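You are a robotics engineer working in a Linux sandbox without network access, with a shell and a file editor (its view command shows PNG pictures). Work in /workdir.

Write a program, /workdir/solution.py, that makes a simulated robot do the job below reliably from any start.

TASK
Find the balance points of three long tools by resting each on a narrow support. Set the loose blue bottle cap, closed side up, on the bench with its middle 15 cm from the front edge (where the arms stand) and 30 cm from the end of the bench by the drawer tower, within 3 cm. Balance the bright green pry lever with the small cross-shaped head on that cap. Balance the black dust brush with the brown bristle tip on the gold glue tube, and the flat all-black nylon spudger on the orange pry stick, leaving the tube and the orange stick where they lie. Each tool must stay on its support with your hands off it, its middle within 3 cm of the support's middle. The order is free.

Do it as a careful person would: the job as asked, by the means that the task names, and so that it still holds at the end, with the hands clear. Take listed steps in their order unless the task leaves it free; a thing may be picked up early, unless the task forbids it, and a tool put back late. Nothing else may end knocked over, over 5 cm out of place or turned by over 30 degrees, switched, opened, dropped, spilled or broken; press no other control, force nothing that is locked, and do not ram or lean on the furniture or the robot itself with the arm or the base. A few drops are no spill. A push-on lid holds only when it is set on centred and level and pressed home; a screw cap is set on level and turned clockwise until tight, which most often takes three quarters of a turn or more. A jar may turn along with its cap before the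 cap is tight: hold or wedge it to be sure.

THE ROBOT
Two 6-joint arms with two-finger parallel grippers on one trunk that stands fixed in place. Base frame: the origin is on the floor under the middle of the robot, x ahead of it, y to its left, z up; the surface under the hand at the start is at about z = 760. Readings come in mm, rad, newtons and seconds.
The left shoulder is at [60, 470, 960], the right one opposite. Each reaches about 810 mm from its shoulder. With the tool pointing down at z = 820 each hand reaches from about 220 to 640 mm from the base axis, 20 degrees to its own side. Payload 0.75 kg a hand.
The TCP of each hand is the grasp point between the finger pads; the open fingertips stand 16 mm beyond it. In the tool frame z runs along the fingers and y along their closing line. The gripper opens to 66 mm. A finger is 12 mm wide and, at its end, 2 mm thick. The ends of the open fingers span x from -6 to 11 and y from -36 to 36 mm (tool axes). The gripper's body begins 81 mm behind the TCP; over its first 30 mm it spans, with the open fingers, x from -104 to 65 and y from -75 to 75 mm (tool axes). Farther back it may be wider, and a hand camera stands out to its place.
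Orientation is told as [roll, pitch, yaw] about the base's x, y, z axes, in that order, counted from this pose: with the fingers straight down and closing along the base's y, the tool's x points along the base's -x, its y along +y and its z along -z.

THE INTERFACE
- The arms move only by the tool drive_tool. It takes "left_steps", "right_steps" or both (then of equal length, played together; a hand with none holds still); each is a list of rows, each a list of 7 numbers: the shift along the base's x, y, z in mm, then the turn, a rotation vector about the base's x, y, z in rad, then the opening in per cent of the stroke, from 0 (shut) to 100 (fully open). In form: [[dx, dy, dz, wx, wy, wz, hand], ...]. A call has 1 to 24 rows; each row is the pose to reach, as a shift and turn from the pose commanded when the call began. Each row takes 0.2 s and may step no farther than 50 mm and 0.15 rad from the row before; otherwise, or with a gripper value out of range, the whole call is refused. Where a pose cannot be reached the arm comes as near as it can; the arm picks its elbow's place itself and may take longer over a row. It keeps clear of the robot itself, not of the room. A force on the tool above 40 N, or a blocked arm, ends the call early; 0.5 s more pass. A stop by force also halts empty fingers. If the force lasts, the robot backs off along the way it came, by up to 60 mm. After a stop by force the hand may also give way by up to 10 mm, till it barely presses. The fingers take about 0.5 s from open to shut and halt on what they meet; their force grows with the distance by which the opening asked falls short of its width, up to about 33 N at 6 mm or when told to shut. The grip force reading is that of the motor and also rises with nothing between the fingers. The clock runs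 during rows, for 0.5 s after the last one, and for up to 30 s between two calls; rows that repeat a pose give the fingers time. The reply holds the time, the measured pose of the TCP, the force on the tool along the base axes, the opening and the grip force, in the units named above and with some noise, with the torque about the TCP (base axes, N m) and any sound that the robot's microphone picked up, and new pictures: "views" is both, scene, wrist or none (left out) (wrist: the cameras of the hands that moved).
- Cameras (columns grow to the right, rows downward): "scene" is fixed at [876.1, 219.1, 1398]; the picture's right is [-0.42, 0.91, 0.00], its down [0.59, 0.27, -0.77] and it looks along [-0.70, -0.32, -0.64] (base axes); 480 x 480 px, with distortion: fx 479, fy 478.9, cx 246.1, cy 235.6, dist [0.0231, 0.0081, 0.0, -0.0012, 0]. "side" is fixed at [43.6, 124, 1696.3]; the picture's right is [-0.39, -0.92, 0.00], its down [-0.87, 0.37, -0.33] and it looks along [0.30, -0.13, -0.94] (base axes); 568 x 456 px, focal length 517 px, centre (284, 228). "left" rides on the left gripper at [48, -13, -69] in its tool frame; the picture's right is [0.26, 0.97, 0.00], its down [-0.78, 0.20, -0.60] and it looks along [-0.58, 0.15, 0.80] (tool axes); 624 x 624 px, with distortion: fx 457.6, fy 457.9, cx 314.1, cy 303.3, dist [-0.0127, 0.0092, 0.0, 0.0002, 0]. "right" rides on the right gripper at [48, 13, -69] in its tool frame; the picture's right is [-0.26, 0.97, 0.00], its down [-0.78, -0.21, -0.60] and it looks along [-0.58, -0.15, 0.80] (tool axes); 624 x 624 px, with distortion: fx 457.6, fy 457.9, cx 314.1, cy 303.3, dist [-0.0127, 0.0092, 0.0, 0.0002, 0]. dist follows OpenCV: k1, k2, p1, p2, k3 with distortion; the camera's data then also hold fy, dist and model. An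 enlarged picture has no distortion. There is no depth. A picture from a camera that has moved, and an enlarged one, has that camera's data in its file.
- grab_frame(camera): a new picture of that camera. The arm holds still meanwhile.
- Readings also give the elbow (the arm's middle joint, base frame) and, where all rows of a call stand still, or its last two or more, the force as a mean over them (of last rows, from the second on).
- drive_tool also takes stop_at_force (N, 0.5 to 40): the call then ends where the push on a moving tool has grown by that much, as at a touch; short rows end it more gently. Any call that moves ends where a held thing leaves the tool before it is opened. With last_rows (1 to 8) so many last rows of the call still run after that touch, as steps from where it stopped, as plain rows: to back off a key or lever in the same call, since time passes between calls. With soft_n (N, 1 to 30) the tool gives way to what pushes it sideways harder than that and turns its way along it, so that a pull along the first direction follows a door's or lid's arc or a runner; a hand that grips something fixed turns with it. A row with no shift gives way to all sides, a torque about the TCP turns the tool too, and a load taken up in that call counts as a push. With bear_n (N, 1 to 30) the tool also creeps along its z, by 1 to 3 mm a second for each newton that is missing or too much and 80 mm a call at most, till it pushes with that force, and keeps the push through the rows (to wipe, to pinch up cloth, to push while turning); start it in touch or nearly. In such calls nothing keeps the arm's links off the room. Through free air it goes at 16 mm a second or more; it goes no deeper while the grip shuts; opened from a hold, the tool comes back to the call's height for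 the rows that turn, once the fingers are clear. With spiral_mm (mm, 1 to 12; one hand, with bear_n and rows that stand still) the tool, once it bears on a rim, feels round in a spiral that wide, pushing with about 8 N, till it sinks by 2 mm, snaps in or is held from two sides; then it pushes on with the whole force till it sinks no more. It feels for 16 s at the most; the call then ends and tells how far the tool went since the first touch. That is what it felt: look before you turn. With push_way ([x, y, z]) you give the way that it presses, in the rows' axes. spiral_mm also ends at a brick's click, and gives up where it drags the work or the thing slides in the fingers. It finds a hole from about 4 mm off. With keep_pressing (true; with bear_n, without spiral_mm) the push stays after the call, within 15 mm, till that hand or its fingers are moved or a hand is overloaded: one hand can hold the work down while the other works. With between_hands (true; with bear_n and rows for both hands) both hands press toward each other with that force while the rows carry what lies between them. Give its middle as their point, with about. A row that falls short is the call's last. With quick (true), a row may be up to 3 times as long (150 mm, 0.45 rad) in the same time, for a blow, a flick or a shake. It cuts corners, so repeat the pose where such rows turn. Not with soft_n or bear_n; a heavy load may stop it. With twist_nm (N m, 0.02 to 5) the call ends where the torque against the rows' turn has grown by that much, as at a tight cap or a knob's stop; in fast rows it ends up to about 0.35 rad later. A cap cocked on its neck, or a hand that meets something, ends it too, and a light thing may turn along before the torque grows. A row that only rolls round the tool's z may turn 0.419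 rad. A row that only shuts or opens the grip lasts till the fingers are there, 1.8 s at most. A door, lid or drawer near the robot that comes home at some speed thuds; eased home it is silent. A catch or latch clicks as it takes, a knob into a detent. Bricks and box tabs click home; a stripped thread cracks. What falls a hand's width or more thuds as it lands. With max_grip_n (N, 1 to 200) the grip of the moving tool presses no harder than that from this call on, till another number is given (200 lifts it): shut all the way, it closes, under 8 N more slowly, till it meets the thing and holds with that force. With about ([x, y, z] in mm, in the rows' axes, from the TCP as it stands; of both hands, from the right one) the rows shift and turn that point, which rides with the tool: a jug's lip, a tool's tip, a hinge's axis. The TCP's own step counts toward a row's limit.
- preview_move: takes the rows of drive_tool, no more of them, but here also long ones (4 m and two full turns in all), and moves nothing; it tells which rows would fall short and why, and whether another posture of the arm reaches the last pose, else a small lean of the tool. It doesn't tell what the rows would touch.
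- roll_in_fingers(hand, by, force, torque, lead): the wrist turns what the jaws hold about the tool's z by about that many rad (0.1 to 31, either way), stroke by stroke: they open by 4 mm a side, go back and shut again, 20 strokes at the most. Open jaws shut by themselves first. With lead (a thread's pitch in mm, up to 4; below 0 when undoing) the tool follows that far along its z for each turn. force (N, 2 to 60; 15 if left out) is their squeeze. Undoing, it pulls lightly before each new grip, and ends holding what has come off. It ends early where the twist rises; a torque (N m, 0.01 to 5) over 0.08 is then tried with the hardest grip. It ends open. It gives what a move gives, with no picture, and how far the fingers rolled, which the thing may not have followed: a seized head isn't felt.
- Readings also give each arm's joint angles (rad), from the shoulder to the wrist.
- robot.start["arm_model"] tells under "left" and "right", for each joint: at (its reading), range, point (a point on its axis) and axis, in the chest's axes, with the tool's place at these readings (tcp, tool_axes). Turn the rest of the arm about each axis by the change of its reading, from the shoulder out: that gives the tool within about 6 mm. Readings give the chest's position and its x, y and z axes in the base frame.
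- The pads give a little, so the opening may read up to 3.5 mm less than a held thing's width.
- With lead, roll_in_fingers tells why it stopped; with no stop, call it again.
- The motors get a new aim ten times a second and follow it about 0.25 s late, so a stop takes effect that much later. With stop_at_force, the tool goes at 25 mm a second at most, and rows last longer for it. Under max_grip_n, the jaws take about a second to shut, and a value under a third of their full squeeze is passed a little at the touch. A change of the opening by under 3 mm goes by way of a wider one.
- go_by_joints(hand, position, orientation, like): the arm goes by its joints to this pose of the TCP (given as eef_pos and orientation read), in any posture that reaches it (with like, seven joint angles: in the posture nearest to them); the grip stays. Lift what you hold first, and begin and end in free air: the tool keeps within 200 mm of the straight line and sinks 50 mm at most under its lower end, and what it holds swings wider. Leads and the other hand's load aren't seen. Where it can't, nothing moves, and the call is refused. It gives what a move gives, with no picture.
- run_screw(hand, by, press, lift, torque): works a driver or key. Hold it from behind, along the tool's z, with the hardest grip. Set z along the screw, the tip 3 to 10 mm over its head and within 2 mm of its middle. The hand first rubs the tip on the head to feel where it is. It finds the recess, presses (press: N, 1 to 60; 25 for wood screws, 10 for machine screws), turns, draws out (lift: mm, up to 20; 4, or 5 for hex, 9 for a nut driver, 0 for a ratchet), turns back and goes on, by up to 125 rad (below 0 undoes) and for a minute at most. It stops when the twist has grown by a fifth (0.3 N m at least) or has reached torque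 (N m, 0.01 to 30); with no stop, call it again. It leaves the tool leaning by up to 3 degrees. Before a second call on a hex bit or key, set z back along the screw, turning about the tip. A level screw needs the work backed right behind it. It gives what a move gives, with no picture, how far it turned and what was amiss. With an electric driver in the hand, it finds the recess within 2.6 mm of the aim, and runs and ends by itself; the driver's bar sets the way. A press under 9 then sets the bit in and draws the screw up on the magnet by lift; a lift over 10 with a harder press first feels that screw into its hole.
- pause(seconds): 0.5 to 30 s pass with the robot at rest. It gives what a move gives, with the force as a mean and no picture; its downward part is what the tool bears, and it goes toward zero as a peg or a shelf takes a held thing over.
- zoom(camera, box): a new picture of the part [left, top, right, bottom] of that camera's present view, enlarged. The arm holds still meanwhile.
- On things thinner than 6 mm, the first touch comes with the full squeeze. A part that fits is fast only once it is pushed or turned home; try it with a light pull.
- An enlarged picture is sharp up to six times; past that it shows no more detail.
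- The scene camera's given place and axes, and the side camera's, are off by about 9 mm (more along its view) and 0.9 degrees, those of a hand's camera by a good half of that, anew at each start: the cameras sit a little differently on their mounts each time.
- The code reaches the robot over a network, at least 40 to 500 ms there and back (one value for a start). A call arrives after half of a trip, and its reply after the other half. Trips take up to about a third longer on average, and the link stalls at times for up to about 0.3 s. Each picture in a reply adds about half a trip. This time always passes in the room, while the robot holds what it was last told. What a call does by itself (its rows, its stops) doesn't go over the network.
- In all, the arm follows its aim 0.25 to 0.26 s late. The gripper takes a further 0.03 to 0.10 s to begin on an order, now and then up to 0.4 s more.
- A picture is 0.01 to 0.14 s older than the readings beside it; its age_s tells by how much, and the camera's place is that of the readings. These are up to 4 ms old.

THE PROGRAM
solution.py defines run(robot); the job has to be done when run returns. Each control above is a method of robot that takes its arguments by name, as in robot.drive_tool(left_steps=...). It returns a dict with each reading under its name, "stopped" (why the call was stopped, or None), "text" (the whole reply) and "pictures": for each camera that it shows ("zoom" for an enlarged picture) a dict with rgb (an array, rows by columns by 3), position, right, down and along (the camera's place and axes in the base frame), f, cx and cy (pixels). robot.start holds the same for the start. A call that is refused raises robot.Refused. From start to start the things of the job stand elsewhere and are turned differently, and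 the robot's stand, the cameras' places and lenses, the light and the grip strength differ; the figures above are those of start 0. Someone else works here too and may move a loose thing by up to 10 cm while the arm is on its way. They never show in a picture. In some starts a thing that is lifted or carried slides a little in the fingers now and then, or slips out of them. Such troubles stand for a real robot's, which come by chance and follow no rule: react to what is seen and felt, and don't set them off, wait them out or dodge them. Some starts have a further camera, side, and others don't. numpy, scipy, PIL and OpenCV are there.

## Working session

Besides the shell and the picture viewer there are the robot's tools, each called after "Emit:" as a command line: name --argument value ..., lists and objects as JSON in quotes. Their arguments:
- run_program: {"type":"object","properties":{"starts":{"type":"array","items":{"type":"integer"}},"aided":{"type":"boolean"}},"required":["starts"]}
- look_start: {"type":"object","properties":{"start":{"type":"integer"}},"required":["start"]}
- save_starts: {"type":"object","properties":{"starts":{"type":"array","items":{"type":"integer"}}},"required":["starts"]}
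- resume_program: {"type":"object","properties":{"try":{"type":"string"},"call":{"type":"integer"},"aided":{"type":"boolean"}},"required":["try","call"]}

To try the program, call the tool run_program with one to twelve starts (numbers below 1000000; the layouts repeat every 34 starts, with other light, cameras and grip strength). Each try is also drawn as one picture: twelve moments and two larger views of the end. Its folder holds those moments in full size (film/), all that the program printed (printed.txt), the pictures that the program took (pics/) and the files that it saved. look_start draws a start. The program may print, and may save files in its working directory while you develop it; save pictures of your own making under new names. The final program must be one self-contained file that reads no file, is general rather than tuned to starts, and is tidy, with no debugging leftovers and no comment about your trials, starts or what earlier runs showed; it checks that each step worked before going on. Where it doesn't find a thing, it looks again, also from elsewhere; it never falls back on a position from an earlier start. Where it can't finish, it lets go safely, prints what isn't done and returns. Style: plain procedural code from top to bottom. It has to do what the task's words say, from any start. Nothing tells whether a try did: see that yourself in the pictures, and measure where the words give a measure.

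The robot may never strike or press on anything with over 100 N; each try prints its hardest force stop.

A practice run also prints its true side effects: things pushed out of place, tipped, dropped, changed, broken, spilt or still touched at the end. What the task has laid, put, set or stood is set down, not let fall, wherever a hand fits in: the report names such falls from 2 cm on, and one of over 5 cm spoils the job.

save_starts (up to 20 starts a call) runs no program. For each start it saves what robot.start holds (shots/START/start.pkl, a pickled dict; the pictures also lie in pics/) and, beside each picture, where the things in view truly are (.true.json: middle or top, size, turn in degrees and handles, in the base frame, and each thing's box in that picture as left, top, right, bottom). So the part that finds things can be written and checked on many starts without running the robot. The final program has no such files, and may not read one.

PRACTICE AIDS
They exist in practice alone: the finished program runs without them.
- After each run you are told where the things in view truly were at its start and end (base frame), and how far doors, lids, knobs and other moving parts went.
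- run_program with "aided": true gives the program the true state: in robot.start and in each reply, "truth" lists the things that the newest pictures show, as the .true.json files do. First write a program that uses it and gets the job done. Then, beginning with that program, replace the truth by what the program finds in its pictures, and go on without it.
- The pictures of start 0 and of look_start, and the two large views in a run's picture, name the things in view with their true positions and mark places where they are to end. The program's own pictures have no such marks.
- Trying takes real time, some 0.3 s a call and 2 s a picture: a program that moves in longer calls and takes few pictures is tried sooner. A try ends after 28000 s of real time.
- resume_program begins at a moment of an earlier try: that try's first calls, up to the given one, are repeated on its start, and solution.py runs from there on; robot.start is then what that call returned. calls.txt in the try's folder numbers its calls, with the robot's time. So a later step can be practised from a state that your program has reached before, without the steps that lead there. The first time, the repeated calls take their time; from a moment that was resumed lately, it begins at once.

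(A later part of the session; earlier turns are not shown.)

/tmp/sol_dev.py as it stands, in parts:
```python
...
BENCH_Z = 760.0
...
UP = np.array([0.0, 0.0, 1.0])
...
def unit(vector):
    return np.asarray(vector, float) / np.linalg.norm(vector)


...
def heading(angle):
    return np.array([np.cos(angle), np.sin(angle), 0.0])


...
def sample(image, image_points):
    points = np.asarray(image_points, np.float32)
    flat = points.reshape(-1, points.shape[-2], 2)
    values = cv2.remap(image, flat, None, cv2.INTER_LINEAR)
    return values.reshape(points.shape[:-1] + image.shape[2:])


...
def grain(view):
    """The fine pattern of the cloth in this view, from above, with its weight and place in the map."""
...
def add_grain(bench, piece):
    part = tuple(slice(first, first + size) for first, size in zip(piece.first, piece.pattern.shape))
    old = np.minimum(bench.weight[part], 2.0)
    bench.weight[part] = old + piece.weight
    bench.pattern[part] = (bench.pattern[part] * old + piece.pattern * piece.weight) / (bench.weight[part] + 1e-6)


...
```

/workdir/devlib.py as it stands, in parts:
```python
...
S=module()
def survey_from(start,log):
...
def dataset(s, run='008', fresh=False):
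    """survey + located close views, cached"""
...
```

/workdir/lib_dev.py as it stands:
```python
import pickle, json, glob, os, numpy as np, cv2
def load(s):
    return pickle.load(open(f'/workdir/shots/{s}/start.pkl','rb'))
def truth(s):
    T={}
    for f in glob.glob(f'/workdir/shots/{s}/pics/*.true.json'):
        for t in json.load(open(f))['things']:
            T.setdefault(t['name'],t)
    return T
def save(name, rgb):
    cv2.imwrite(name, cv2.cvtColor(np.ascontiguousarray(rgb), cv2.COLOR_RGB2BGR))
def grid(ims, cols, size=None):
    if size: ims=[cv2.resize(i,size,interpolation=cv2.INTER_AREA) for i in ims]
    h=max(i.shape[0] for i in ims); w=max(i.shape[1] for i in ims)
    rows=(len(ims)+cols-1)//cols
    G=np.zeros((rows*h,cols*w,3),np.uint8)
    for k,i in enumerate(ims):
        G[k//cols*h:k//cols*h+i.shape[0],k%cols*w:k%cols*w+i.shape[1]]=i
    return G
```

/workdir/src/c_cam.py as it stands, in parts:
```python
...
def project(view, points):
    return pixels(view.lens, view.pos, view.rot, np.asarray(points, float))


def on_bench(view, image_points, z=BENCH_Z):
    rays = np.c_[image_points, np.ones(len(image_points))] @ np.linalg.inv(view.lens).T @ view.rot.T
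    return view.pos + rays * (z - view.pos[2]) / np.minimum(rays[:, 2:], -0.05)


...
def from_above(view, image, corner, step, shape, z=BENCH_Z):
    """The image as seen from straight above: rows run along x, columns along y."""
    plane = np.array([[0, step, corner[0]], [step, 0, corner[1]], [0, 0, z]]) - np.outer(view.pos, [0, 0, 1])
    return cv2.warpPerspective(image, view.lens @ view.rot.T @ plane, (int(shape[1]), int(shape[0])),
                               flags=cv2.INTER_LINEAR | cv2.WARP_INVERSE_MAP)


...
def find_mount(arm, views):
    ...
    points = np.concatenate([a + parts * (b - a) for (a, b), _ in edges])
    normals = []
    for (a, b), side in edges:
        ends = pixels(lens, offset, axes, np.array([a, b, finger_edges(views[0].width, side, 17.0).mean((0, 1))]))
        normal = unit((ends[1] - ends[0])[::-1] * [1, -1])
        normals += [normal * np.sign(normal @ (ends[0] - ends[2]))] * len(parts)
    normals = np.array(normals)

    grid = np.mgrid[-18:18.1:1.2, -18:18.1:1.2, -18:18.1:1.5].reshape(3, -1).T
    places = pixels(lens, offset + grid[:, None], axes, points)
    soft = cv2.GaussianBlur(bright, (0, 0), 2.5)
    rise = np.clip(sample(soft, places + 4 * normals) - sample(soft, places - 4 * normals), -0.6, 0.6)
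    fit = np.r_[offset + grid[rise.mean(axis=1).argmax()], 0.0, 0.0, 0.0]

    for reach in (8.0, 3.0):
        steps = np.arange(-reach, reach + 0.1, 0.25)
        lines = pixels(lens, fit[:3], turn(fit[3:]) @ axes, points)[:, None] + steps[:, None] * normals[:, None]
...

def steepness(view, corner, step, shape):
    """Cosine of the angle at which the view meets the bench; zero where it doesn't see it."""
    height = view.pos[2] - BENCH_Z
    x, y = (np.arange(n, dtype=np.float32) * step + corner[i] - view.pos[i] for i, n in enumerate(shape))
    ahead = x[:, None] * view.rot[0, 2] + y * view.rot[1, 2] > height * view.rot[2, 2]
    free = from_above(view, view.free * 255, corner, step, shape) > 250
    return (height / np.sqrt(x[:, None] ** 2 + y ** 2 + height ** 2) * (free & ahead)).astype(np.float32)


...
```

View /workdir/v/a.png

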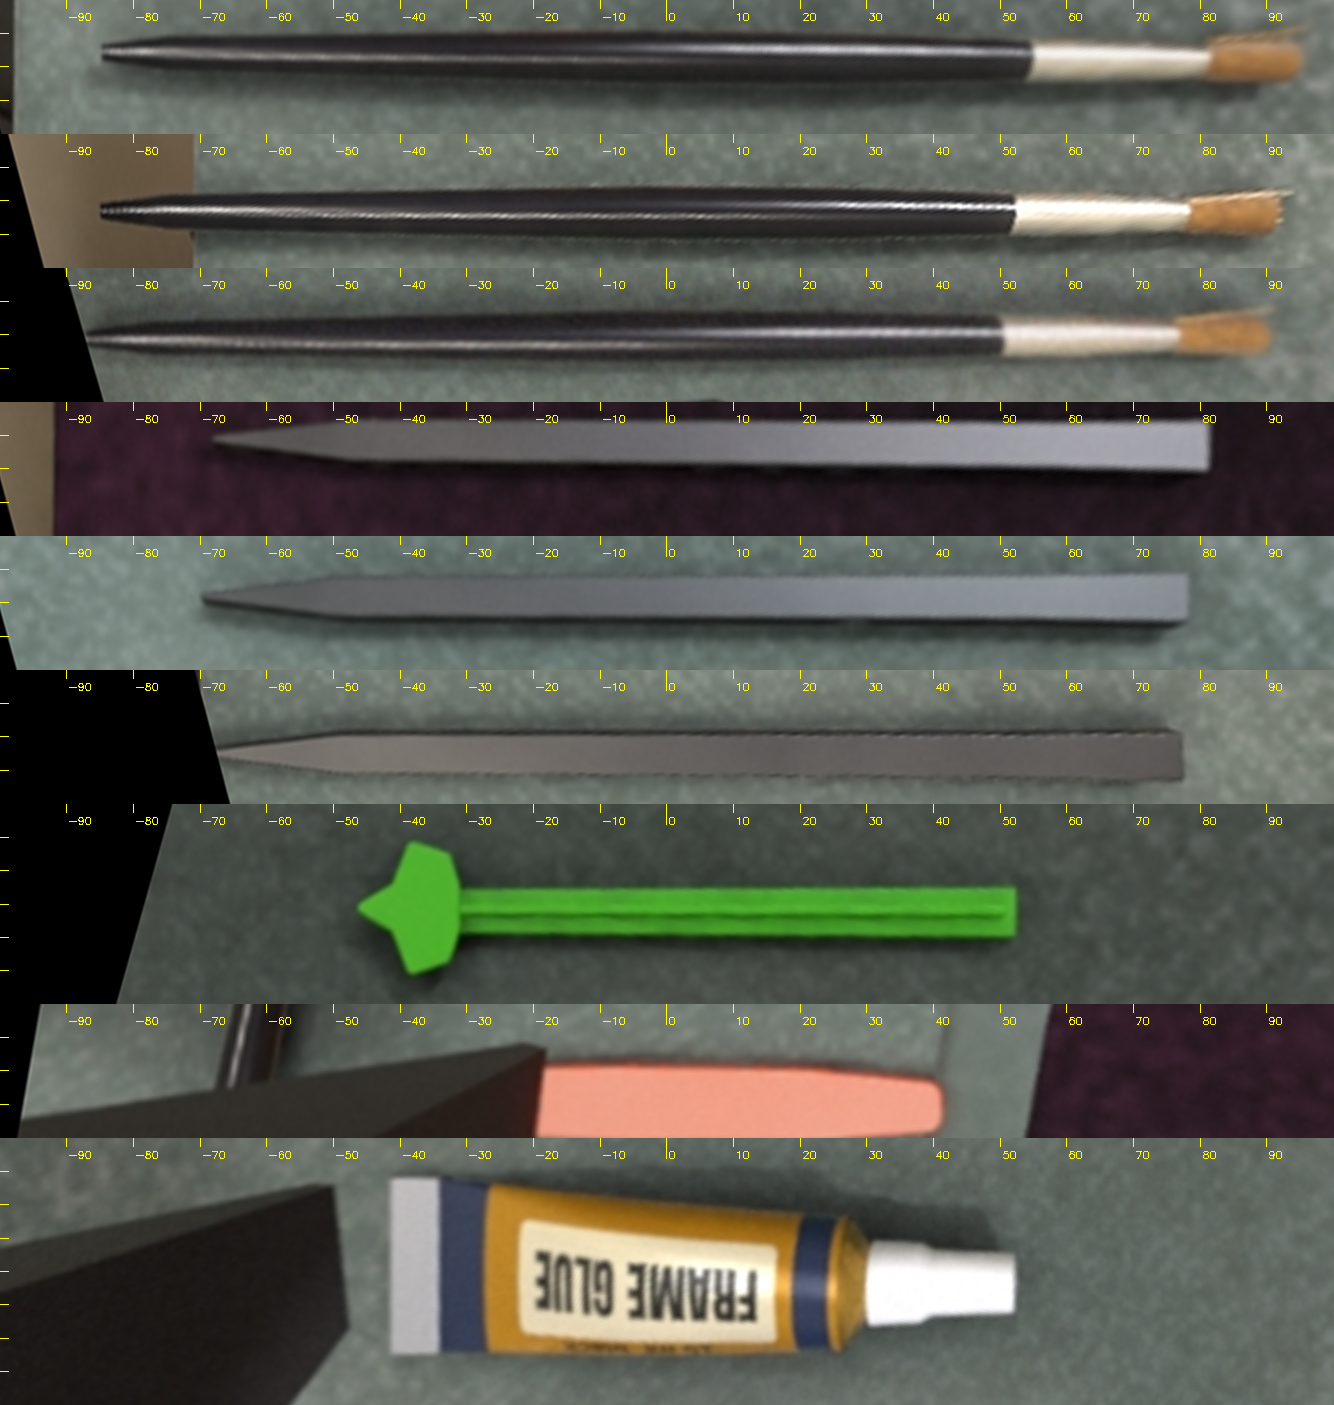

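```bash
cd /workdir && cat > src/d_things.py <<'EOF'


# ---------------------------------------------------------------- the things

def make_thing(name, shape, parts, rounded=False, bands=(), balance=0.0):
    """A thing's model along its own axis.

    shape: (place, half width, half height) from end to end.  parts: (from, to, half width, colour,
    weight) to know it by.  bands: places where its colour changes.  balance: first guess of its
    balance point.
    """
    shape = np.array(shape, float)
    rim = np.r_[shape, shape[::-1] * [1, -1, 1], shape[:1]]
    edges = [(a, b, False) for a, b in zip(rim, rim[1:])]
    for place in bands:
        width, height = (np.interp(place, shape[:, 0], shape[:, i]) for i in (1, 2))
        edges.append((np.array([place, 0.6 * width, height]), np.array([place, -0.6 * width, height]), True))
    outline = []
    for a, b, band in edges:
        count = int(np.ceil(np.linalg.norm((b - a)[:2]) / (1.0 if a[0] == b[0] else 3.0)))
        for part in (np.arange(count) + 0.5) / max(count, 1):
            s, t, height = a + part * (b - a)
            radius = min(height, abs(t)) if rounded and a[0] != b[0] else 0.0
            outline.append([s, t, *unit([a[1] - b[1], b[0] - a[0]]), height, radius, band])
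    return SimpleNamespace(name=name, shape=shape, parts=parts, outline=np.array(outline), balance=balance,
                           half=shape[-1, 0], rest=shape[:, 2].max(), middle=None, axis=None)


def disc(radius, half_height):
    angles = np.linspace(np.pi, 0, 17)
    return [(radius * np.cos(a), radius * np.sin(a), half_height) for a in angles]


def make_things():
    return [
        make_thing("lever", [(-49, 0.3, 1.5), (-44, 3.5, 1.5), (-41, 9.5, 1.5), (-35.5, 8, 1.5), (-34, 3.3, 1.5),
                             (-33, 3.3, 2.5), (49, 3.4, 2.5)],
                   [(-32, 48, 3.4, "green", 0.7), (-42, -34, 8.5, "green", 0.3), (52, 64, 3.4, "green", -0.3)]),
        make_thing("cap", disc(16, 8),
                   [(-10, 10, 15, "blue", 1.0), (-34, -22, 15, "blue", -0.5), (22, 34, 15, "blue", -0.5)]),
        make_thing("stick", [(-40, 3.5, 1.5), (-38, 4.2, 1.5), (-20, 5.4, 1.5), (20, 5.4, 1.5), (38, 4.2, 1.5),
                             (40, 3.5, 1.5)],
                   [(-38, 38, 5, "orange", 1.0), (-54, -42, 5, "orange", -0.3), (42, 54, 5, "orange", -0.3)]),
        make_thing("tube", [(-47, 13.8, 0.6), (-39, 13.5, 0.8), (-15, 11.5, 5.5), (20, 9, 9), (25, 6, 6), (33, 5.8, 5.8),
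                            (35, 4.8, 4.8), (47, 4.4, 4.4)],
                   [(-30, 14, 11.5, "gold", 0.6), (27, 45, 5, "white", 0.4), (52, 64, 5, "white", -0.2)],
                   rounded=True, bands=(-39, -32, 25)),
        make_thing("dish", disc(40, 7), [(-20, 20, 38, "white", 1.0), (-64, -48, 38, "white", -0.5),
                                         (48, 64, 38, "white", -0.5)]),
        make_thing("brush", [(-87.5, 1.1, 1.1), (-75, 2.3, 2.3), (-40, 3.1, 3.1), (5, 3.6, 3.6), (49, 2.8, 2.8),
                             (75, 2.1, 2.1), (87.5, 2.6, 2.6)],
                   [(-72, 46, 3.2, "black", 0.4), (51, 73, 2.4, "white", 0.35), (77, 86, 2.4, "brown", 0.25)],
                   rounded=True, bands=(49, 75)),
        make_thing("spudger", [(-73, 0.4, 2), (-53, 3.2, 2), (73, 3.5, 2)],
                   [(-56, 72, 3.4, "grey", 0.9), (-68, -56, 2.0, "grey", 0.1), (-88, -76, 3.4, "grey", -0.2),
                    (76, 88, 3.4, "grey", -0.2)])]


def ramp(value, zero, one):
    return np.clip((value - zero) / (one - zero), 0, 1)


def likeness(colour, inside, beside):
    """How well a stripe shows that colour and stands out from what lies on both sides of it."""
    red, light, blue = inside[..., 0] - inside[..., 1], inside[..., 1], inside[..., 2] - inside[..., 1]
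    contrast = np.minimum(*(cv2.transform(cv2.absdiff(inside, side), np.ones((1, 3))) for side in beside))
    if colour == "green":
        return ramp(-np.maximum(red, blue), 0.25, 0.5) * ramp(contrast, 0.2, 0.7)
    if colour == "blue":
        return ramp(blue - red, 0.25, 0.5) * ramp(light, 3.9, 4.4) * ramp(contrast, 0.2, 0.6)
    if colour == "orange":
        return (ramp(red, 0.12, 0.25) * ramp(red, 1.0, 0.8) * ramp(red + blue, -0.1, 0.05) * ramp(light, 4.2, 4.6)
                * ramp(contrast, 0.2, 0.6))
    if colour in ("gold", "brown"):
        return ramp(red - blue, 0.15, 0.45) * ramp(-blue, 0.05, 0.2) * ramp(contrast, 0.1, 0.5)
    neutral = ramp(np.abs(red - blue), 0.45, 0.25) * ramp(np.abs(red + blue), 0.4, 0.2)
    above = [light - side[..., 1] for side in beside]
    if colour == "white":
        return neutral * ramp(np.minimum(*above), 0.05, 0.3)
    if colour == "black":
        return neutral * ramp(np.maximum(*above), 0.9, 0.4) * ramp(light, 4.9, 4.5) * ramp(contrast, 0.05, 0.4)
    return neutral * ramp(light, 5.45, 5.25) * ramp(contrast, 0.06, 0.3)


def top_picture(views, corner, shape, z):
    """The views joined into one picture from above, a pixel to the millimetre, and where it has data."""
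    picture, best = np.zeros((*shape, 3), np.float32), np.zeros(shape, np.float32)
    for view in sorted(views, key=lambda view: view.pos[1]):
        flat = from_above(view, cv2.GaussianBlur(view.log, (0, 0), 0.6), corner, 1.0, shape, z)
        cosine = steepness(view, corner, 1.0, shape, z)
        shared = (cosine > 0.7) & (best > 0.7)
        if shared.any():
            flat += np.median((picture - flat)[shared].mean(axis=1))
        better = cosine > np.maximum(best, 0.45)
        picture[better], best[better] = flat[better], cosine[better]
    return picture, best > 0


def blank_out(seen, corner, thing, view=None, z=BENCH_Z):
    """Take a thing that is known out of the search for others."""
    points = thing.middle + np.outer([-thing.half, thing.half], thing.axis)
    if view is not None:
        points = on_bench(view, project(view, points), z)
    ends = np.round(points[:, 1::-1] - corner[::-1]).astype(int)
    mask = seen.astype(np.uint8)
    cv2.line(mask, tuple(map(int, ends[0])), tuple(map(int, ends[1])), 0, 5)
    return mask > 0


def search(thing, picture, seen, corner, z):
    """The best match of the thing's stripes in a picture from above: score, middle and axis."""
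    image = np.dstack([picture, seen.astype(np.float32)])
    size, centre = np.array(seen.shape), corner + (np.array(seen.shape) - 1) / 2
    best = (-1.0, None, None)
    count = int(np.clip(thing.half * 0.9, 12, 80))
    for angle in np.arange(count) * np.pi / count:
        along, across = heading(angle)[:2], heading(angle + np.pi / 2)[:2]
        rows, columns = int(np.abs(along) @ size / 4) + 1, int(np.abs(across) @ size)
        first = centre - (4 * rows - 1) / 2 * along - (columns - 1) / 2 * across
        turned = cv2.warpAffine(image, np.c_[across, along, first - corner][::-1].copy(), (columns, 4 * rows),
                                flags=cv2.INTER_LINEAR | cv2.WARP_INVERSE_MAP)
        turned = cv2.resize(turned, (columns, rows), interpolation=cv2.INTER_AREA)
        colours, known = turned[..., :3].copy(), turned[..., 3] > 0.99
        flank, stripes = cv2.blur(colours, (2, 1), anchor=(1, 0)), {}
        scores = np.zeros((2, rows, columns), np.float32)
        for start, end, width, colour, weight in thing.parts:
            if (width, colour) not in stripes:
                gap = int(round(1.15 * width + 1.5))
                beside = [np.roll(flank, gap - 1, axis=1), np.roll(flank, -gap, axis=1)]
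                stripe = likeness(colour, cv2.blur(colours, (2 * int(0.6 * width) + 1, 1)), beside)
                stripe *= known & np.roll(known, gap, axis=1) & np.roll(known, -gap, axis=1)
                stripes[width, colour] = cv2.blur(stripe, (3, 1))
            mean = cv2.blur(stripes[width, colour], (1, 2 * int((end - start) / 8) + 1), borderType=cv2.BORDER_CONSTANT)
            shift = int(round((start + end) / 8))
            scores += weight * np.array([np.roll(mean, -shift, axis=0), np.roll(mean, shift, axis=0)])
        back, row, column = np.unravel_index(scores.argmax(), scores.shape)
        if scores.max() > best[0]:
            best = (scores.max(), np.r_[first + (4 * row + 1.5) * along + column * across, z],
                    heading(angle + back * np.pi))
    return best
EOF
python - <<'EOF'
p='/workdir/src/c_cam.py'; s=open(p).read()
s=s.replace('''def steepness(view, corner, step, shape):''','''def steepness(view, corner, step, shape, z=BENCH_Z):''')
s=s.replace('''    height = view.pos[2] - BENCH_Z
    x, y = (np''','''    height = view.pos[2] - z
    x, y = (np''').replace("view.free * 255, corner, step, shape) > 250","view.free * 255, corner, step, shape, z) > 250")
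s=s.replace("grid = np.mgrid[-18:18.1:1.2, -18:18.1:1.2, -18:18.1:1.5].reshape(3, -1).T","grid = np.mgrid[-17:17:1.2, -17:17:1.2, -32:32:2.0].reshape(3, -1).T @ axes.T")
open(p,'w').write(s)
EOF
cat >> devlib.py <<'EOF'
NAMES=dict(lever='pry lever',cap='bottle cap',stick='pry stick',tube='glue tube',dish='screw dish',brush='dust brush',spudger='nylon spudger')
EOF
cat > t12.py <<'EOF'
from devlib import *
sets=[(s,*dataset(s)) for s in (23,0,31,10)]
for s in (6,7):
    sets.append((s,*survey_from(load(s),pickle.load(open(f'runs/006_start{s}/log.pkl','rb'))),truth(s)))
for s,arms,V,bench,T in sets:
    corner=np.array([150.,-560]); shape=(500,1020)
    t=time.time(); pic,seen=S.top_picture(V[:8],corner,shape,764.)
    for th in S.make_things():
        sc,th.middle,th.axis=S.search(th,pic,seen,corner,764.)
        tr=T[NAMES[th.name]]
        seen=S.blank_out(seen,corner,th)
        m=seen.astype(np.uint8); c=(th.middle[:2]-corner).astype(int); cv2.circle(m,(int(c[1]),int(c[0])),45,0,-1)
        sc2,m2,_=S.search(th,pic,m>0,corner,764.)
        print(s,th.name,'%.2f'%sc,(th.middle-tr['centre'])[:2],round(np.degrees(np.arctan2(th.axis[1],th.axis[0]))),tr['yaw']+90,'  second %.2f'%sc2,m2[:2].round())
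    print(time.time()-t)
EOF
python t12.py
```

```text
left True [-7.27 -2.09  1.67] [-0.06 -0.23 -0.99]
right True [-9.02 -1.29  6.58] [ 0.58 -0.32 -0.  ]
left True [-6.16 -3.66 -4.05] [ 0.1  -0.23 -0.12]
right True [-2.19 -3.23  5.78] [-0.05 -0.23  0.28]
23 lever 0.80 [ 3.5 -1. ] 0 0.0   second 0.01 [ 369. -248.]
23 cap 1.00 [ 3.5 -5. ] 0 0.0   second 0.96 [ 623. -160.]
23 stick 1.00 [4.4  1.48] 100 101.0   second 0.69 [263. 359.]
23 tube 0.89 [-0.97  7.74] 77 90.0   second 0.77 [510. 296.]
23 dish 1.00 [ 6.5 -6. ] 0 0.0   second 1.00 [200. 309.]
23 brush 0.74 [6.98 2.75] -2 0.0   second 0.58 [638. -27.]
23 spudger 0.97 [9.5 3. ] 180 0.0   second 0.94 [616. 386.]
9.119862079620361
0 lever 0.92 [-0.5 -1. ] 0 0.0   second 0.02 [ 490. -348.]
0 cap 1.00 [ 3.5 -3. ] 0 0.0   second 0.99 [ 634. -171.]
0 stick 1.00 [ 3.11 -4.87] 115 -65.0   second 0.71 [258. 400.]
0 tube 0.89 [-3.86  3.53] 77 90.0   second 0.77 [551. 444.]
0 dish 1.00 [ 2.5 -5. ] 0 0.0   second 1.00 [200. 333.]
0 brush 0.80 [ 1.26 -2.9 ] 2 0.0   second 0.60 [ 505. -454.]
0 spudger 0.95 [ 215.39 -422.04] 97 0.0   second 0.92 [ 554. -467.]
8.837072134017944
31 lever 0.91 [ 1.5 -1. ] 0 0.0   second 0.02 [ 526. -300.]
31 cap 1.00 [ 5.5 -1. ] 0 0.0   second 1.00 [ 597. -400.]
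31 stick 0.99 [ 2.74 -0.74] 85 265.0   second 0.68 [307. 404.]
31 tube 0.89 [-0.57  7.78] 77 90.0   second 0.82 [556. 340.]
31 dish 1.00 [-335.5   89. ] 0 0.0   second 1.00 [578. 125.]
31 brush 0.65 [6.5 0. ] 0 0.0   second 0.59 [ 513. -458.]
31 spudger 0.95 [ 3.5 -4. ] 0 0.0   second 0.93 [ 552. -278.]
8.916077136993408
10 lever 0.81 [1.5 2. ] 0 0.0   second 0.00 [ 522. -296.]
10 cap 1.00 [ 3.5 -2. ] 0 0.0   second 1.00 [ 615. -214.]
10 stick 1.00 [ 0.1  -0.33] 50 50.0   second 0.73 [254. 353.]
10 tube 0.91 [-3.81  4.28] 77 90.0   second 0.76 [501. 292.]
10 dish 1.00 [ 2.5 -6. ] 0 0.0   second 0.98 [ 562. -446.]
10 brush 0.76 [-0.18  3.23] -2 0.0   second 0.60 [624.   1.]
10 spudger 0.97 [-1.5  0. ] 0 0.0   second 0.96 [606. 387.]
9.048088788986206
6 lever 0.85 [-0.5  3. ] 0 0.0   second 0.00 [ 416. -301.]
6 cap 1.00 [1.5 1. ] 0 0.0   second 0.93 [ 554. -220.]
6 stick 0.92 [ 0.87 -2.67] 30 212.0   second 0.76 [302. 398.]
6 tube 0.89 [-7.19  7.03] 73 90.0   second 0.80 [549. 336.]
6 dish 1.00 [ 4.5 -2. ] 0 0.0   second 0.98 [ 231. -193.]
6 brush 0.80 [-1.11 -4.38] 2 0.0   second 0.60 [ 518. -449.]
6 spudger 0.93 [ 0.5 -6. ] 180 0.0   second 0.91 [ 548. -274.]
9.198815822601318
7 lever 0.89 [ 3.5 -4. ] 0 0.0   second 0.02 [ 408. -272.]
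7 cap 1.00 [ 7.5 -6. ] 0 0.0   second 1.00 [ 622. -188.]
7 stick 0.92 [ 3.26 -2.71] 15 198.0   second 0.72 [258. 352.]
7 tube 0.87 [-1.86  3.84] 77 90.0   second 0.79 [505. 292.]
7 dish 1.00 [ 2.5 -5. ] 0 0.0   second 1.00 [201. 291.]
7 brush 0.79 [ 5.6  -6.01] 2 0.0   second 0.58 [629. -26.]
7 spudger 0.94 [ 4.5 -7. ] 180 0.0   second 0.93 [ 504. -332.]
9.026905298233032
```

```bash
cd /workdir && python - <<'EOF'
p='/workdir/src/d_things.py'; s=open(p).read()
i=s.index('def likeness'); j=s.index('def top_picture')
s=s[:i]+'''def likeness(colour, inside, beside, contrast):
    """How well a stripe shows that colour and stands out from what lies on both sides of it."""
    red, light, blue = inside[..., 0] - inside[..., 1], inside[..., 1], inside[..., 2] - inside[..., 1]
    above = [light - side[..., 1] for side in beside]
    neutral = ramp(np.abs(red - blue), 0.35, 0.18) * ramp(np.abs(red + blue), 0.35, 0.2)
    if colour == "green":
        shows = ramp(-np.maximum(red, blue), 0.25, 0.5)
    elif colour == "blue":
        shows = ramp(blue - red, 0.25, 0.5) * ramp(light, 4.2, 4.7)
    elif colour == "navy":
        shows = ramp(blue - red, 0.0, 0.25) * ramp(light, 5.1, 4.8)
    elif colour == "orange":
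        shows = ramp(red, 0.12, 0.25) * ramp(red, 1.0, 0.8) * ramp(red + blue, -0.1, 0.05) * ramp(light, 4.2, 4.6)
    elif colour == "brown":
        shows = ramp(red - blue, 0.15, 0.45) * ramp(red, 0.0, 0.1)
    elif colour == "white":
        shows = neutral * ramp(np.minimum(*above), 0.05, 0.3)
    elif colour == "black":
        shows = neutral * ramp(np.maximum(*above), 0.9, 0.4) * ramp(light, 4.9, 4.5)
    else:
        shows = neutral * ramp(light, 5.45, 5.25)
    return shows * np.tanh(contrast / (0.25 if colour in ("grey", "black") else 0.6))


'''+s[j:]
i=s.index('def search')
s=s[:i]+'''def search(thing, picture, seen, corner, z):
    """The best matches of the thing's stripes in a picture from above, as (score, middle, axis)."""
    def difference(one, other):
        return cv2.transform(cv2.absdiff(one, other), np.ones((1, 3)))

    image = np.dstack([picture, seen.astype(np.float32)])
    size, centre = np.array(seen.shape), corner + (np.array(seen.shape) - 1) / 2
    found = []
    count = int(np.clip(thing.half * 0.9, 12, 80))
    for angle in np.arange(count) * np.pi / count:
        along, across = heading(angle)[:2], heading(angle + np.pi / 2)[:2]
        rows, columns = int(np.abs(along) @ size / 4) + 1, int(np.abs(across) @ size)
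        first = centre - (4 * rows - 1) / 2 * along - (columns - 1) / 2 * across
        turned = cv2.warpAffine(image, np.c_[across, along, first - corner][:, [0, 1, 2]][::-1].copy(),
                                (columns, 4 * rows), flags=cv2.INTER_LINEAR | cv2.WARP_INVERSE_MAP)
        turned = cv2.resize(turned, (columns, rows), interpolation=cv2.INTER_AREA)
        colours, known = turned[..., :3].copy(), turned[..., 3] > 0.99
        scores, stripes = np.zeros((2, rows, columns), np.float32), {}
        for start, end, width, colour, weight in thing.parts:
            if (width, colour) not in stripes:
                core, gap = int(0.65 * width), int(round(1.15 * width + 1.2))
                beside = [np.roll(colours, side * gap, axis=1) for side in (-1, 1)]
                contrast = np.minimum(difference(beside[0], np.roll(colours, -core, axis=1)),
                                      difference(beside[1], np.roll(colours, core, axis=1)))
                stripe = likeness(colour, cv2.blur(colours, (2 * core + 1, 1)), beside, contrast)
                stripe *= known & np.roll(known, gap, axis=1) & np.roll(known, -gap, axis=1)
                stripes[width, colour] = cv2.blur(cv2.dilate(stripe, np.ones((1, 3))), (3, 1))
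            mean = cv2.blur(stripes[width, colour], (1, 2 * int((end - start) / 8) + 1), borderType=cv2.BORDER_CONSTANT)
            shift = int(round((start + end) / 8))
            scores += weight * np.array([np.roll(mean, -shift, axis=0), np.roll(mean, shift, axis=0)])
        for _ in range(4):
            back, row, column = np.unravel_index(scores.argmax(), scores.shape)
            found.append((scores[back, row, column], np.r_[first + (4 * row + 1.5) * along + column * across, z],
                          heading(angle + back * np.pi)))
            scores[:, max(row - 8, 0):row + 9, max(column - 12, 0):column + 13] = -1
    matches = []
    for match in sorted(found, key=lambda match: -match[0]):
        if match[0] > 0.3 and all(np.linalg.norm(match[1] - other[1]) > 15 + thing.half / 3 for other in matches):
            matches.append(match)
    return matches[:5]


def frame_of(axis):
    """A thing's axes as columns: along it, to its left and up.  Takes one axis or many."""
    left = np.cross(UP, axis)
    left /= np.linalg.norm(left, axis=-1, keepdims=True)
    return np.stack([axis, left, np.cross(axis, left)], axis=-1)


def silhouette(thing, middle, axis, view):
    """The points of the thing that make its outline in this view, and their outward normals, in its own axes."""
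    s, t, normal_s, normal_t, height, radius, band = thing.outline.T
    normals = np.c_[normal_s, normal_t, 0 * s]
    points = np.c_[s, t, 0 * s]
    rays = points - (view.pos - middle) @ frame_of(axis)
    outward = np.cross(rays, np.cross(UP, normals))
    outward *= (np.sign((outward * normals).sum(axis=1)) / np.linalg.norm(outward, axis=1))[:, None]
    upper = np.where(band > 0, 1.0, np.sign(outward[:, 2]))
    return points + radius[:, None] * (outward - normals) + np.outer((height - radius) * upper, UP), outward


def outline_marks(thing, middles, axes, views, blur):
    """For many poses at once, how clearly the views show an edge at each point of the outline (nan if hidden)."""
    frames, marks = frame_of(axes), []
    for view in views:
        points, outward = silhouette(thing, middles[0], axes[0], view)
        places = project(view, middles[:, None] + points @ frames.transpose(0, 2, 1))
        steps = project(view, middles[0] + (points + blur * outward) @ frames[0].T) - places[0]
        image = cv2.GaussianBlur(view.log, (0, 0), max(0.6, 0.6 * np.median(np.linalg.norm(steps, axis=1))))
        rise = np.linalg.norm(sample(image, places + steps) - sample(image, places - steps), axis=2)
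        shown = sample(cv2.erode(view.free, np.ones((7, 7), np.uint8)), places[:1])[0] > 0
        marks.append(np.where(shown, rise / (rise + 0.25), np.nan))
    return np.concatenate(marks, axis=1)


def fit_outline(thing, middle, axis, views, spread):
    """Shift and turn the model till its outline lies on the pictures' edges.

    spread: how far off it may be along, across and upward, and at its ends sideways and upward.
    Returns the middle, the axis and how clearly the outline shows.
    """
    chance = np.random.default_rng(0)
    spread = np.array(spread, float)
    for blur in (2.0, 1.6, 1.2, 1.0, 0.8, 0.6, 0.5, 0.5):
        trials = chance.normal(size=(240, 5)) * spread
        trials[0] = 0
        frame = frame_of(axis)
        middles = middle + trials[:, :3] @ np.array([frame[:, 0], frame[:, 1], UP]) * [1, 1, spread[2] > 0]
        axes = axis + trials[:, 3:] @ frame[:, 1:].T / thing.half
        axes /= np.linalg.norm(axes, axis=1)[:, None]
        marks = outline_marks(thing, middles, axes, views, min(blur, max(0.5, spread.max())))
        best = np.argsort(-np.nansum(marks, axis=1))[:16]
        middle, axis = middles[best].mean(axis=0), unit(axes[best].mean(axis=0))
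        spread = np.minimum(spread, 0.35 * spread + trials[best].std(axis=0))
    sideways = np.outer([0, -2, 2], frame_of(axis)[:, 1])
    marks = outline_marks(thing, middle + sideways, np.array([axis] * 3), views, 0.5)
    shown = np.isfinite(marks[0])
    return middle, axis, marks[0, shown].mean() if shown.sum() > 8 else 0.0
'''
s=s.replace('''[(-30, 14, 11.5, "gold", 0.6), (27, 45, 5, "white", 0.4), (52, 64, 5, "white", -0.2)]''','''[(-38, -33, 13, "navy", 0.25), (-30, 14, 11.5, "brown", 0.4), (27, 45, 5, "white", 0.35),
                    (52, 64, 5, "white", -0.2)]''')
s=s.replace("np.c_[across, along, first - corner][:, [0, 1, 2]][::-1]","np.c_[across, along, first - corner][::-1]")
open(p,'w').write(s)
EOF
cat > t12.py <<'EOF'
from devlib import *
sets=[(s,*dataset(s)) for s in (23,0,31,10)]
for s in (6,7):
    c=f'/tmp/sv{s}.pkl'
    if not os.path.exists(c):
        a=survey_from(load(s),pickle.load(open(f'runs/006_start{s}/log.pkl','rb')))
        for x in a[0].values(): x.robot=None
        pickle.dump(a,open(c,'wb'))
    sets.append((s,*pickle.load(open(c,'rb')),truth(s)))
for s,arms,V,bench,T in sets:
    corner=np.array([150.,-560]); shape=(500,1020)
    t=time.time(); pic,seen=S.top_picture(V[:8],corner,shape,764.)
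    for th in S.make_things():
        tr=T[NAMES[th.name]]; out=[]
        for k,(sc,m,a) in enumerate(S.search(th,pic,seen,corner,760+th.rest)):
            near=sorted(V[:8],key=lambda v:np.linalg.norm(v.pos-m))[:3]
            m,a,q=S.fit_outline(th,m,a,near,(3,2,0,3,0))
            ok=np.linalg.norm((m-tr['centre'])[:2])<15
            if ok: th.middle,th.axis=m,a
            out.append(('*%.2f/%.2f %s %d'%(sc,q,(m-tr['centre'])[:2].round(1),round(np.degrees(np.arctan2(a[1],a[0]))))) if ok else '%.2f/%.2f'%(sc,q))
        seen=S.blank_out(seen,corner,th)
        print(s,th.name,' | '.join(out))
    print(time.time()-t)
EOF
python t12.py
```

```text
left True [-7.27 -2.09  1.67] [-0.06 -0.23 -0.99]
right True [-9.02 -1.29  6.58] [ 0.58 -0.32 -0.  ]
left True [-6.16 -3.66 -4.05] [ 0.1  -0.23 -0.12]
right True [-2.19 -3.23  5.78] [-0.05 -0.23  0.28]
23 lever *0.91/0.59 [ 2.4 -1.5] 0 | 0.51/0.41 | *0.47/0.36 [-13.2  -1.3] 179 | 0.31/0.22 | 0.30/0.17
23 cap *0.99/0.52 [ 4.3 -2.1] 19 | 0.94/0.38 | 0.81/0.42 | 0.76/0.34 | 0.65/0.31
23 stick *0.98/0.68 [4.6 1.6] 100 | 0.45/0.45 | 0.43/0.43 | 0.39/0.26 | 0.38/0.48
23 tube *0.72/0.54 [3.4 0.5] 88 | 0.64/0.42 | 0.46/0.36 | 0.41/0.23 | 0.39/0.27
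23 dish 1.00/0.50 | *0.99/0.46 [5.7 0.3] -172 | 0.99/0.23 | 0.99/0.42 | 0.81/0.23
23 brush *0.98/0.61 [3.8 1. ] 0 | 0.68/0.44 | 0.60/0.40 | 0.54/0.41 | 0.54/0.29
23 spudger *0.99/0.63 [7.7 3.4] 180 | 0.82/0.27 | 0.81/0.36 | 0.79/0.45 | 0.71/0.69
8.231157541275024
0 lever *0.93/0.62 [ 0.9 -0.8] 0 | *0.63/0.45 [10.5 -0.8] 0 | 0.55/0.41 | 0.32/0.27 | 0.32/0.19
0 cap *0.99/0.53 [ 1.7 -1.8] 67 | 0.83/0.29 | 0.76/0.31 | 0.71/0.31 | 0.69/0.24
0 stick *0.99/0.79 [ 3.  -2.6] 114 | *0.46/0.50 [-3.9 12.3] 115 | *0.45/0.59 [  6.6 -10.7] 114
0 tube *0.80/0.54 [ 1.3 -0.4] 88 | 0.60/0.38 | 0.45/0.39 | 0.44/0.21 | 0.44/0.20
0 dish *1.00/0.47 [ 0.6 -2.8] 13 | 1.00/0.25 | 0.99/0.20 | 0.95/0.23 | 0.89/0.30
0 brush *0.96/0.71 [ 2.2 -0.1] 0 | 0.70/0.34 | 0.68/0.46 | 0.68/0.29 | 0.55/0.41
0 spudger 0.93/0.31 | *0.88/0.46 [ 3.9 -1.9] 179 | 0.84/0.27 | 0.79/0.39 | 0.78/0.41
8.424864053726196
31 lever *0.96/0.59 [ 2.8 -1.1] 0 | 0.57/0.42 | *0.50/0.39 [-9.  -0.9] 180 | 0.32/0.30 | 0.32/0.20
31 cap *0.97/0.54 [ 3.9 -0.6] -28 | 0.72/0.28 | 0.60/0.27 | 0.58/0.22 | 0.47/0.28
31 stick *0.98/0.76 [4.7 0.8] 84 | *0.52/0.67 [4.9 3.1] 84 | *0.44/0.55 [ 3.7 -9.2] 84
31 tube *0.74/0.47 [2.9 7.6] 87 | 0.43/0.42 | 0.41/0.23 | 0.41/0.39 | 0.40/0.42
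31 dish *0.99/0.45 [2.8 0.1] 146 | 0.95/0.18 | 0.94/0.18 | 0.84/0.19 | 0.74/0.16
31 brush *0.80/0.57 [ 3.6 -0. ] 0 | 0.68/0.27 | 0.65/0.34 | 0.63/0.23 | 0.55/0.27
31 spudger 0.93/0.27 | *0.82/0.40 [ 3.9 -0.3] 0 | 0.80/0.43 | 0.75/0.41 | 0.71/0.37
8.266272068023682
10 lever *0.93/0.57 [1.8 1.6] 0 | 0.55/0.45 | *0.49/0.36 [-14.1   1.8] 180 | 0.32/0.22 | 0.32/0.24
10 cap *0.98/0.54 [1.4 1.3] 24 | 0.78/0.35 | 0.69/0.31 | 0.67/0.24 | 0.64/0.25
10 stick *0.99/0.78 [1.2 0.4] 50 | *0.46/0.60 [7.3 7.5] 50 | 0.44/0.54
10 tube *0.72/0.52 [0.6 3.8] 88 | 0.61/0.39 | 0.48/0.40 | 0.47/0.42 | 0.44/0.21
10 dish *0.99/0.45 [-1.2  0.4] -176 | 0.99/0.29 | 0.95/0.20 | 0.94/0.29 | 0.89/0.21
10 brush *0.93/0.64 [ 0.2 -0.1] 0 | 0.71/0.42 | 0.60/0.34 | 0.58/0.36 | 0.54/0.32
10 spudger *0.99/0.73 [ 1.1 -0. ] 0 | 0.83/0.47 | 0.78/0.21 | 0.78/0.39 | 0.75/0.24
8.17676329612732
6 lever *0.92/0.58 [0.7 2.9] 0 | 0.57/0.41 | *0.47/0.37 [-14.6   3. ] 180 | 0.31/0.18 | 0.30/0.19
6 cap *0.98/0.51 [-0.9  1.3] -18 | 0.63/0.28 | 0.60/0.28 | 0.54/0.15 | 0.48/0.15
6 stick *1.00/0.81 [ 0.6 -2.8] 32 | *0.47/0.59 [12.6  4.3] 32 | *0.44/0.61 [-7.7 -8.1] 32
6 tube *0.76/0.52 [-1.5  4.4] 87 | 0.42/0.39 | 0.42/0.37 | 0.38/0.27 | 0.37/0.27
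6 dish *0.99/0.40 [-4.4 -1.3] 148 | 0.92/0.18 | 0.87/0.18 | 0.79/0.16 | 0.70/0.19
6 brush *0.95/0.62 [-1.5 -1.5] 0 | 0.64/0.32 | 0.60/0.32 | 0.55/0.28 | 0.51/0.23
6 spudger 0.92/0.41 | 0.80/0.40 | 0.72/0.41 | *0.71/0.35 [-1.1 -7.9] 0 | 0.71/0.47
8.820553064346313
7 lever *0.93/0.60 [ 4.1 -4.3] 0 | 0.55/0.42 | *0.50/0.37 [-10.3  -4.3] -180 | 0.32/0.22 | 0.31/0.18
7 cap *0.98/0.53 [ 4.7 -3.9] 53 | 0.77/0.40 | 0.70/0.47 | 0.69/0.35 | 0.68/0.24
7 stick *0.99/0.78 [ 2.9 -2.1] 18 | 0.46/0.43 | *0.45/0.64 [10.9 -0. ] 18 | 0.31/0.25
7 tube *0.69/0.53 [ 3.  -2.6] 88 | 0.54/0.45 | 0.46/0.31 | 0.44/0.24 | 0.43/0.36
7 dish *0.99/0.46 [ 2.7 -2.7] -168 | 0.98/0.24 | 0.86/0.21 | 0.83/0.21 | 0.81/0.12
7 brush *0.91/0.58 [ 3.  -3.7] 1 | 0.70/0.41 | 0.69/0.40 | 0.62/0.41 | 0.57/0.36
7 spudger *0.85/0.42 [ 3.9 -4.1] 0 | 0.78/0.44 | 0.78/0.39 | 0.77/0.31 | 0.72/0.34
8.511849164962769
```

```bash
cd /workdir && cat >> devlib.py <<'EOF'
def all_sets():
    sets=[(s,*dataset(s)) for s in (23,0,31,10)]
    for s in (6,7): sets.append((s,*pickle.load(open(f'/tmp/sv{s}.pkl','rb')),truth(s)))
    return sets
def strip(v,c,axis,L,W,step=.15,th=None):
    F=S.frame_of(axis)
    s=np.arange(-L,L,step); t=np.arange(W,-W,-step)
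    P=c+s[None,:,None]*F[:,0]+t[:,None,None]*F[:,1]
    im=cv2.remap(v.rgb,S.project(v,P).astype(np.float32),None,cv2.INTER_CUBIC)
    if th is not None:
        pts,_=S.silhouette(th,c,axis,v); cam=(v.pos-c)@F
        q=cam+(pts-cam)*(cam[2]/(cam[2]-pts[:,2:]))
        for a,b,_ in q: cv2.circle(im,(int(round((a+L)/step*4)),int(round((W-b)/step*4))),3,(255,0,0),-1,shift=2)
    return im
EOF
cat > t13.py <<'EOF'
from devlib import *
rows=[]
for s,arms,V,bench,T in all_sets():
    corner=np.array([150.,-560]); shape=(500,1020)
    pic,seen=S.top_picture(V[:8],corner,shape,764.)
    ths={t.name:t for t in S.make_things()}
    th=ths['brush']; _,th.middle,th.axis=S.search(th,pic,seen,corner,763.)[0]; seen=S.blank_out(seen,corner,th)
    th=ths['spudger']
    for sc,m,a in S.search(th,pic,seen,corner,762.)[:4]:
        near=sorted(V[:8],key=lambda v:np.linalg.norm(v.pos-m))[:3]
        m,a,q=S.fit_outline(th,m,a,near,(3,2,0,3,0))
        im=strip(near[0],m,a,95,22,.5)
        cv2.putText(im,'%d %.2f %.2f %d,%d'%(s,sc,q,m[0],m[1]),(2,12),0,.45,(255,255,0)); rows.append(im)
save('v/a.png',grid(rows,4))
EOF
python t13.py
```

```text
(no output)
```

View /workdir/v/a.png

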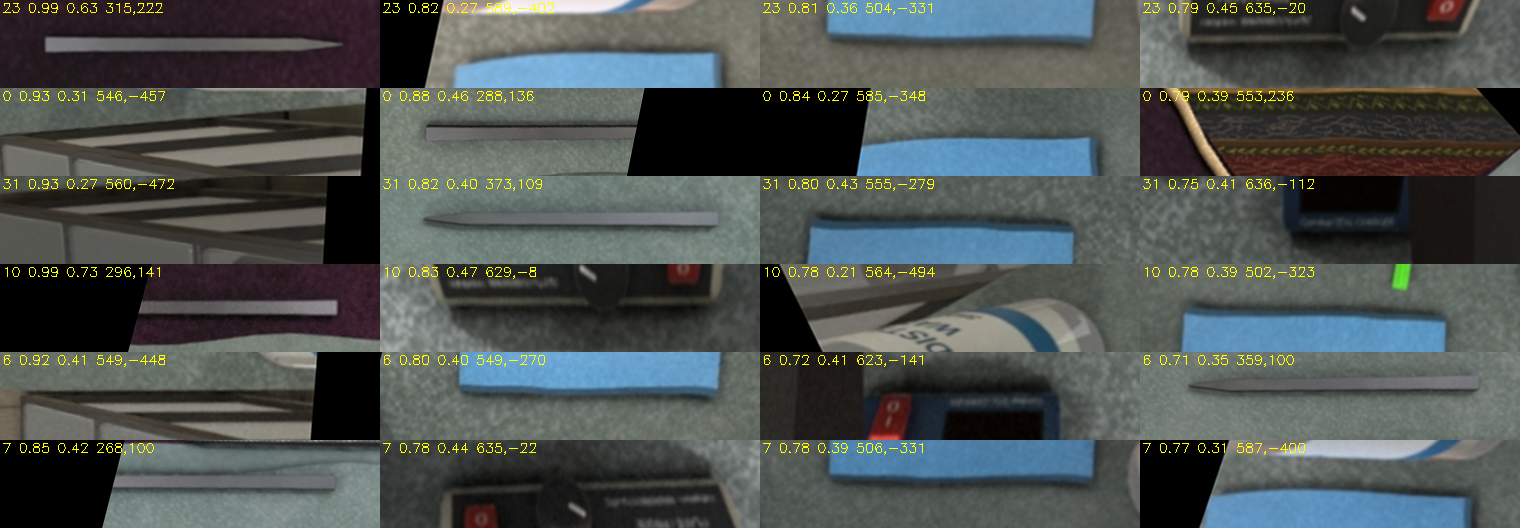

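```bash
cd /workdir && cat > t14.py <<'EOF'
from devlib import *
rows=[]
for s,arms,V,bench,T in all_sets():
    shape=(S.MAP_SIZE/S.GRAIN_STEP).astype(int)
    b=types.SimpleNamespace(pattern=np.zeros(shape,np.float32),weight=np.zeros(shape,np.float32),first=np.zeros(2,int))
    bare=np.zeros(shape,np.float32)
    for v in V[:8]:
        piece=S.grain(v); part=tuple(slice(f,f+z) for f,z in zip(piece.first,piece.pattern.shape))
        bare[part]=np.maximum(bare[part],cv2.blur(piece.pattern*b.pattern[part],(25,25)))
        S.add_grain(b,piece)
    im=np.clip(bare*300,0,255).astype(np.uint8)[::-1,::-1]
    im=cv2.resize(im,None,fx=.27,fy=.27,interpolation=cv2.INTER_AREA)
    rows.append(cv2.applyColorMap(im,cv2.COLORMAP_VIRIDIS)[...,::-1])
save('v/a.png',grid(rows,2))
EOF
python t14.py
```

```text
(no output)
```

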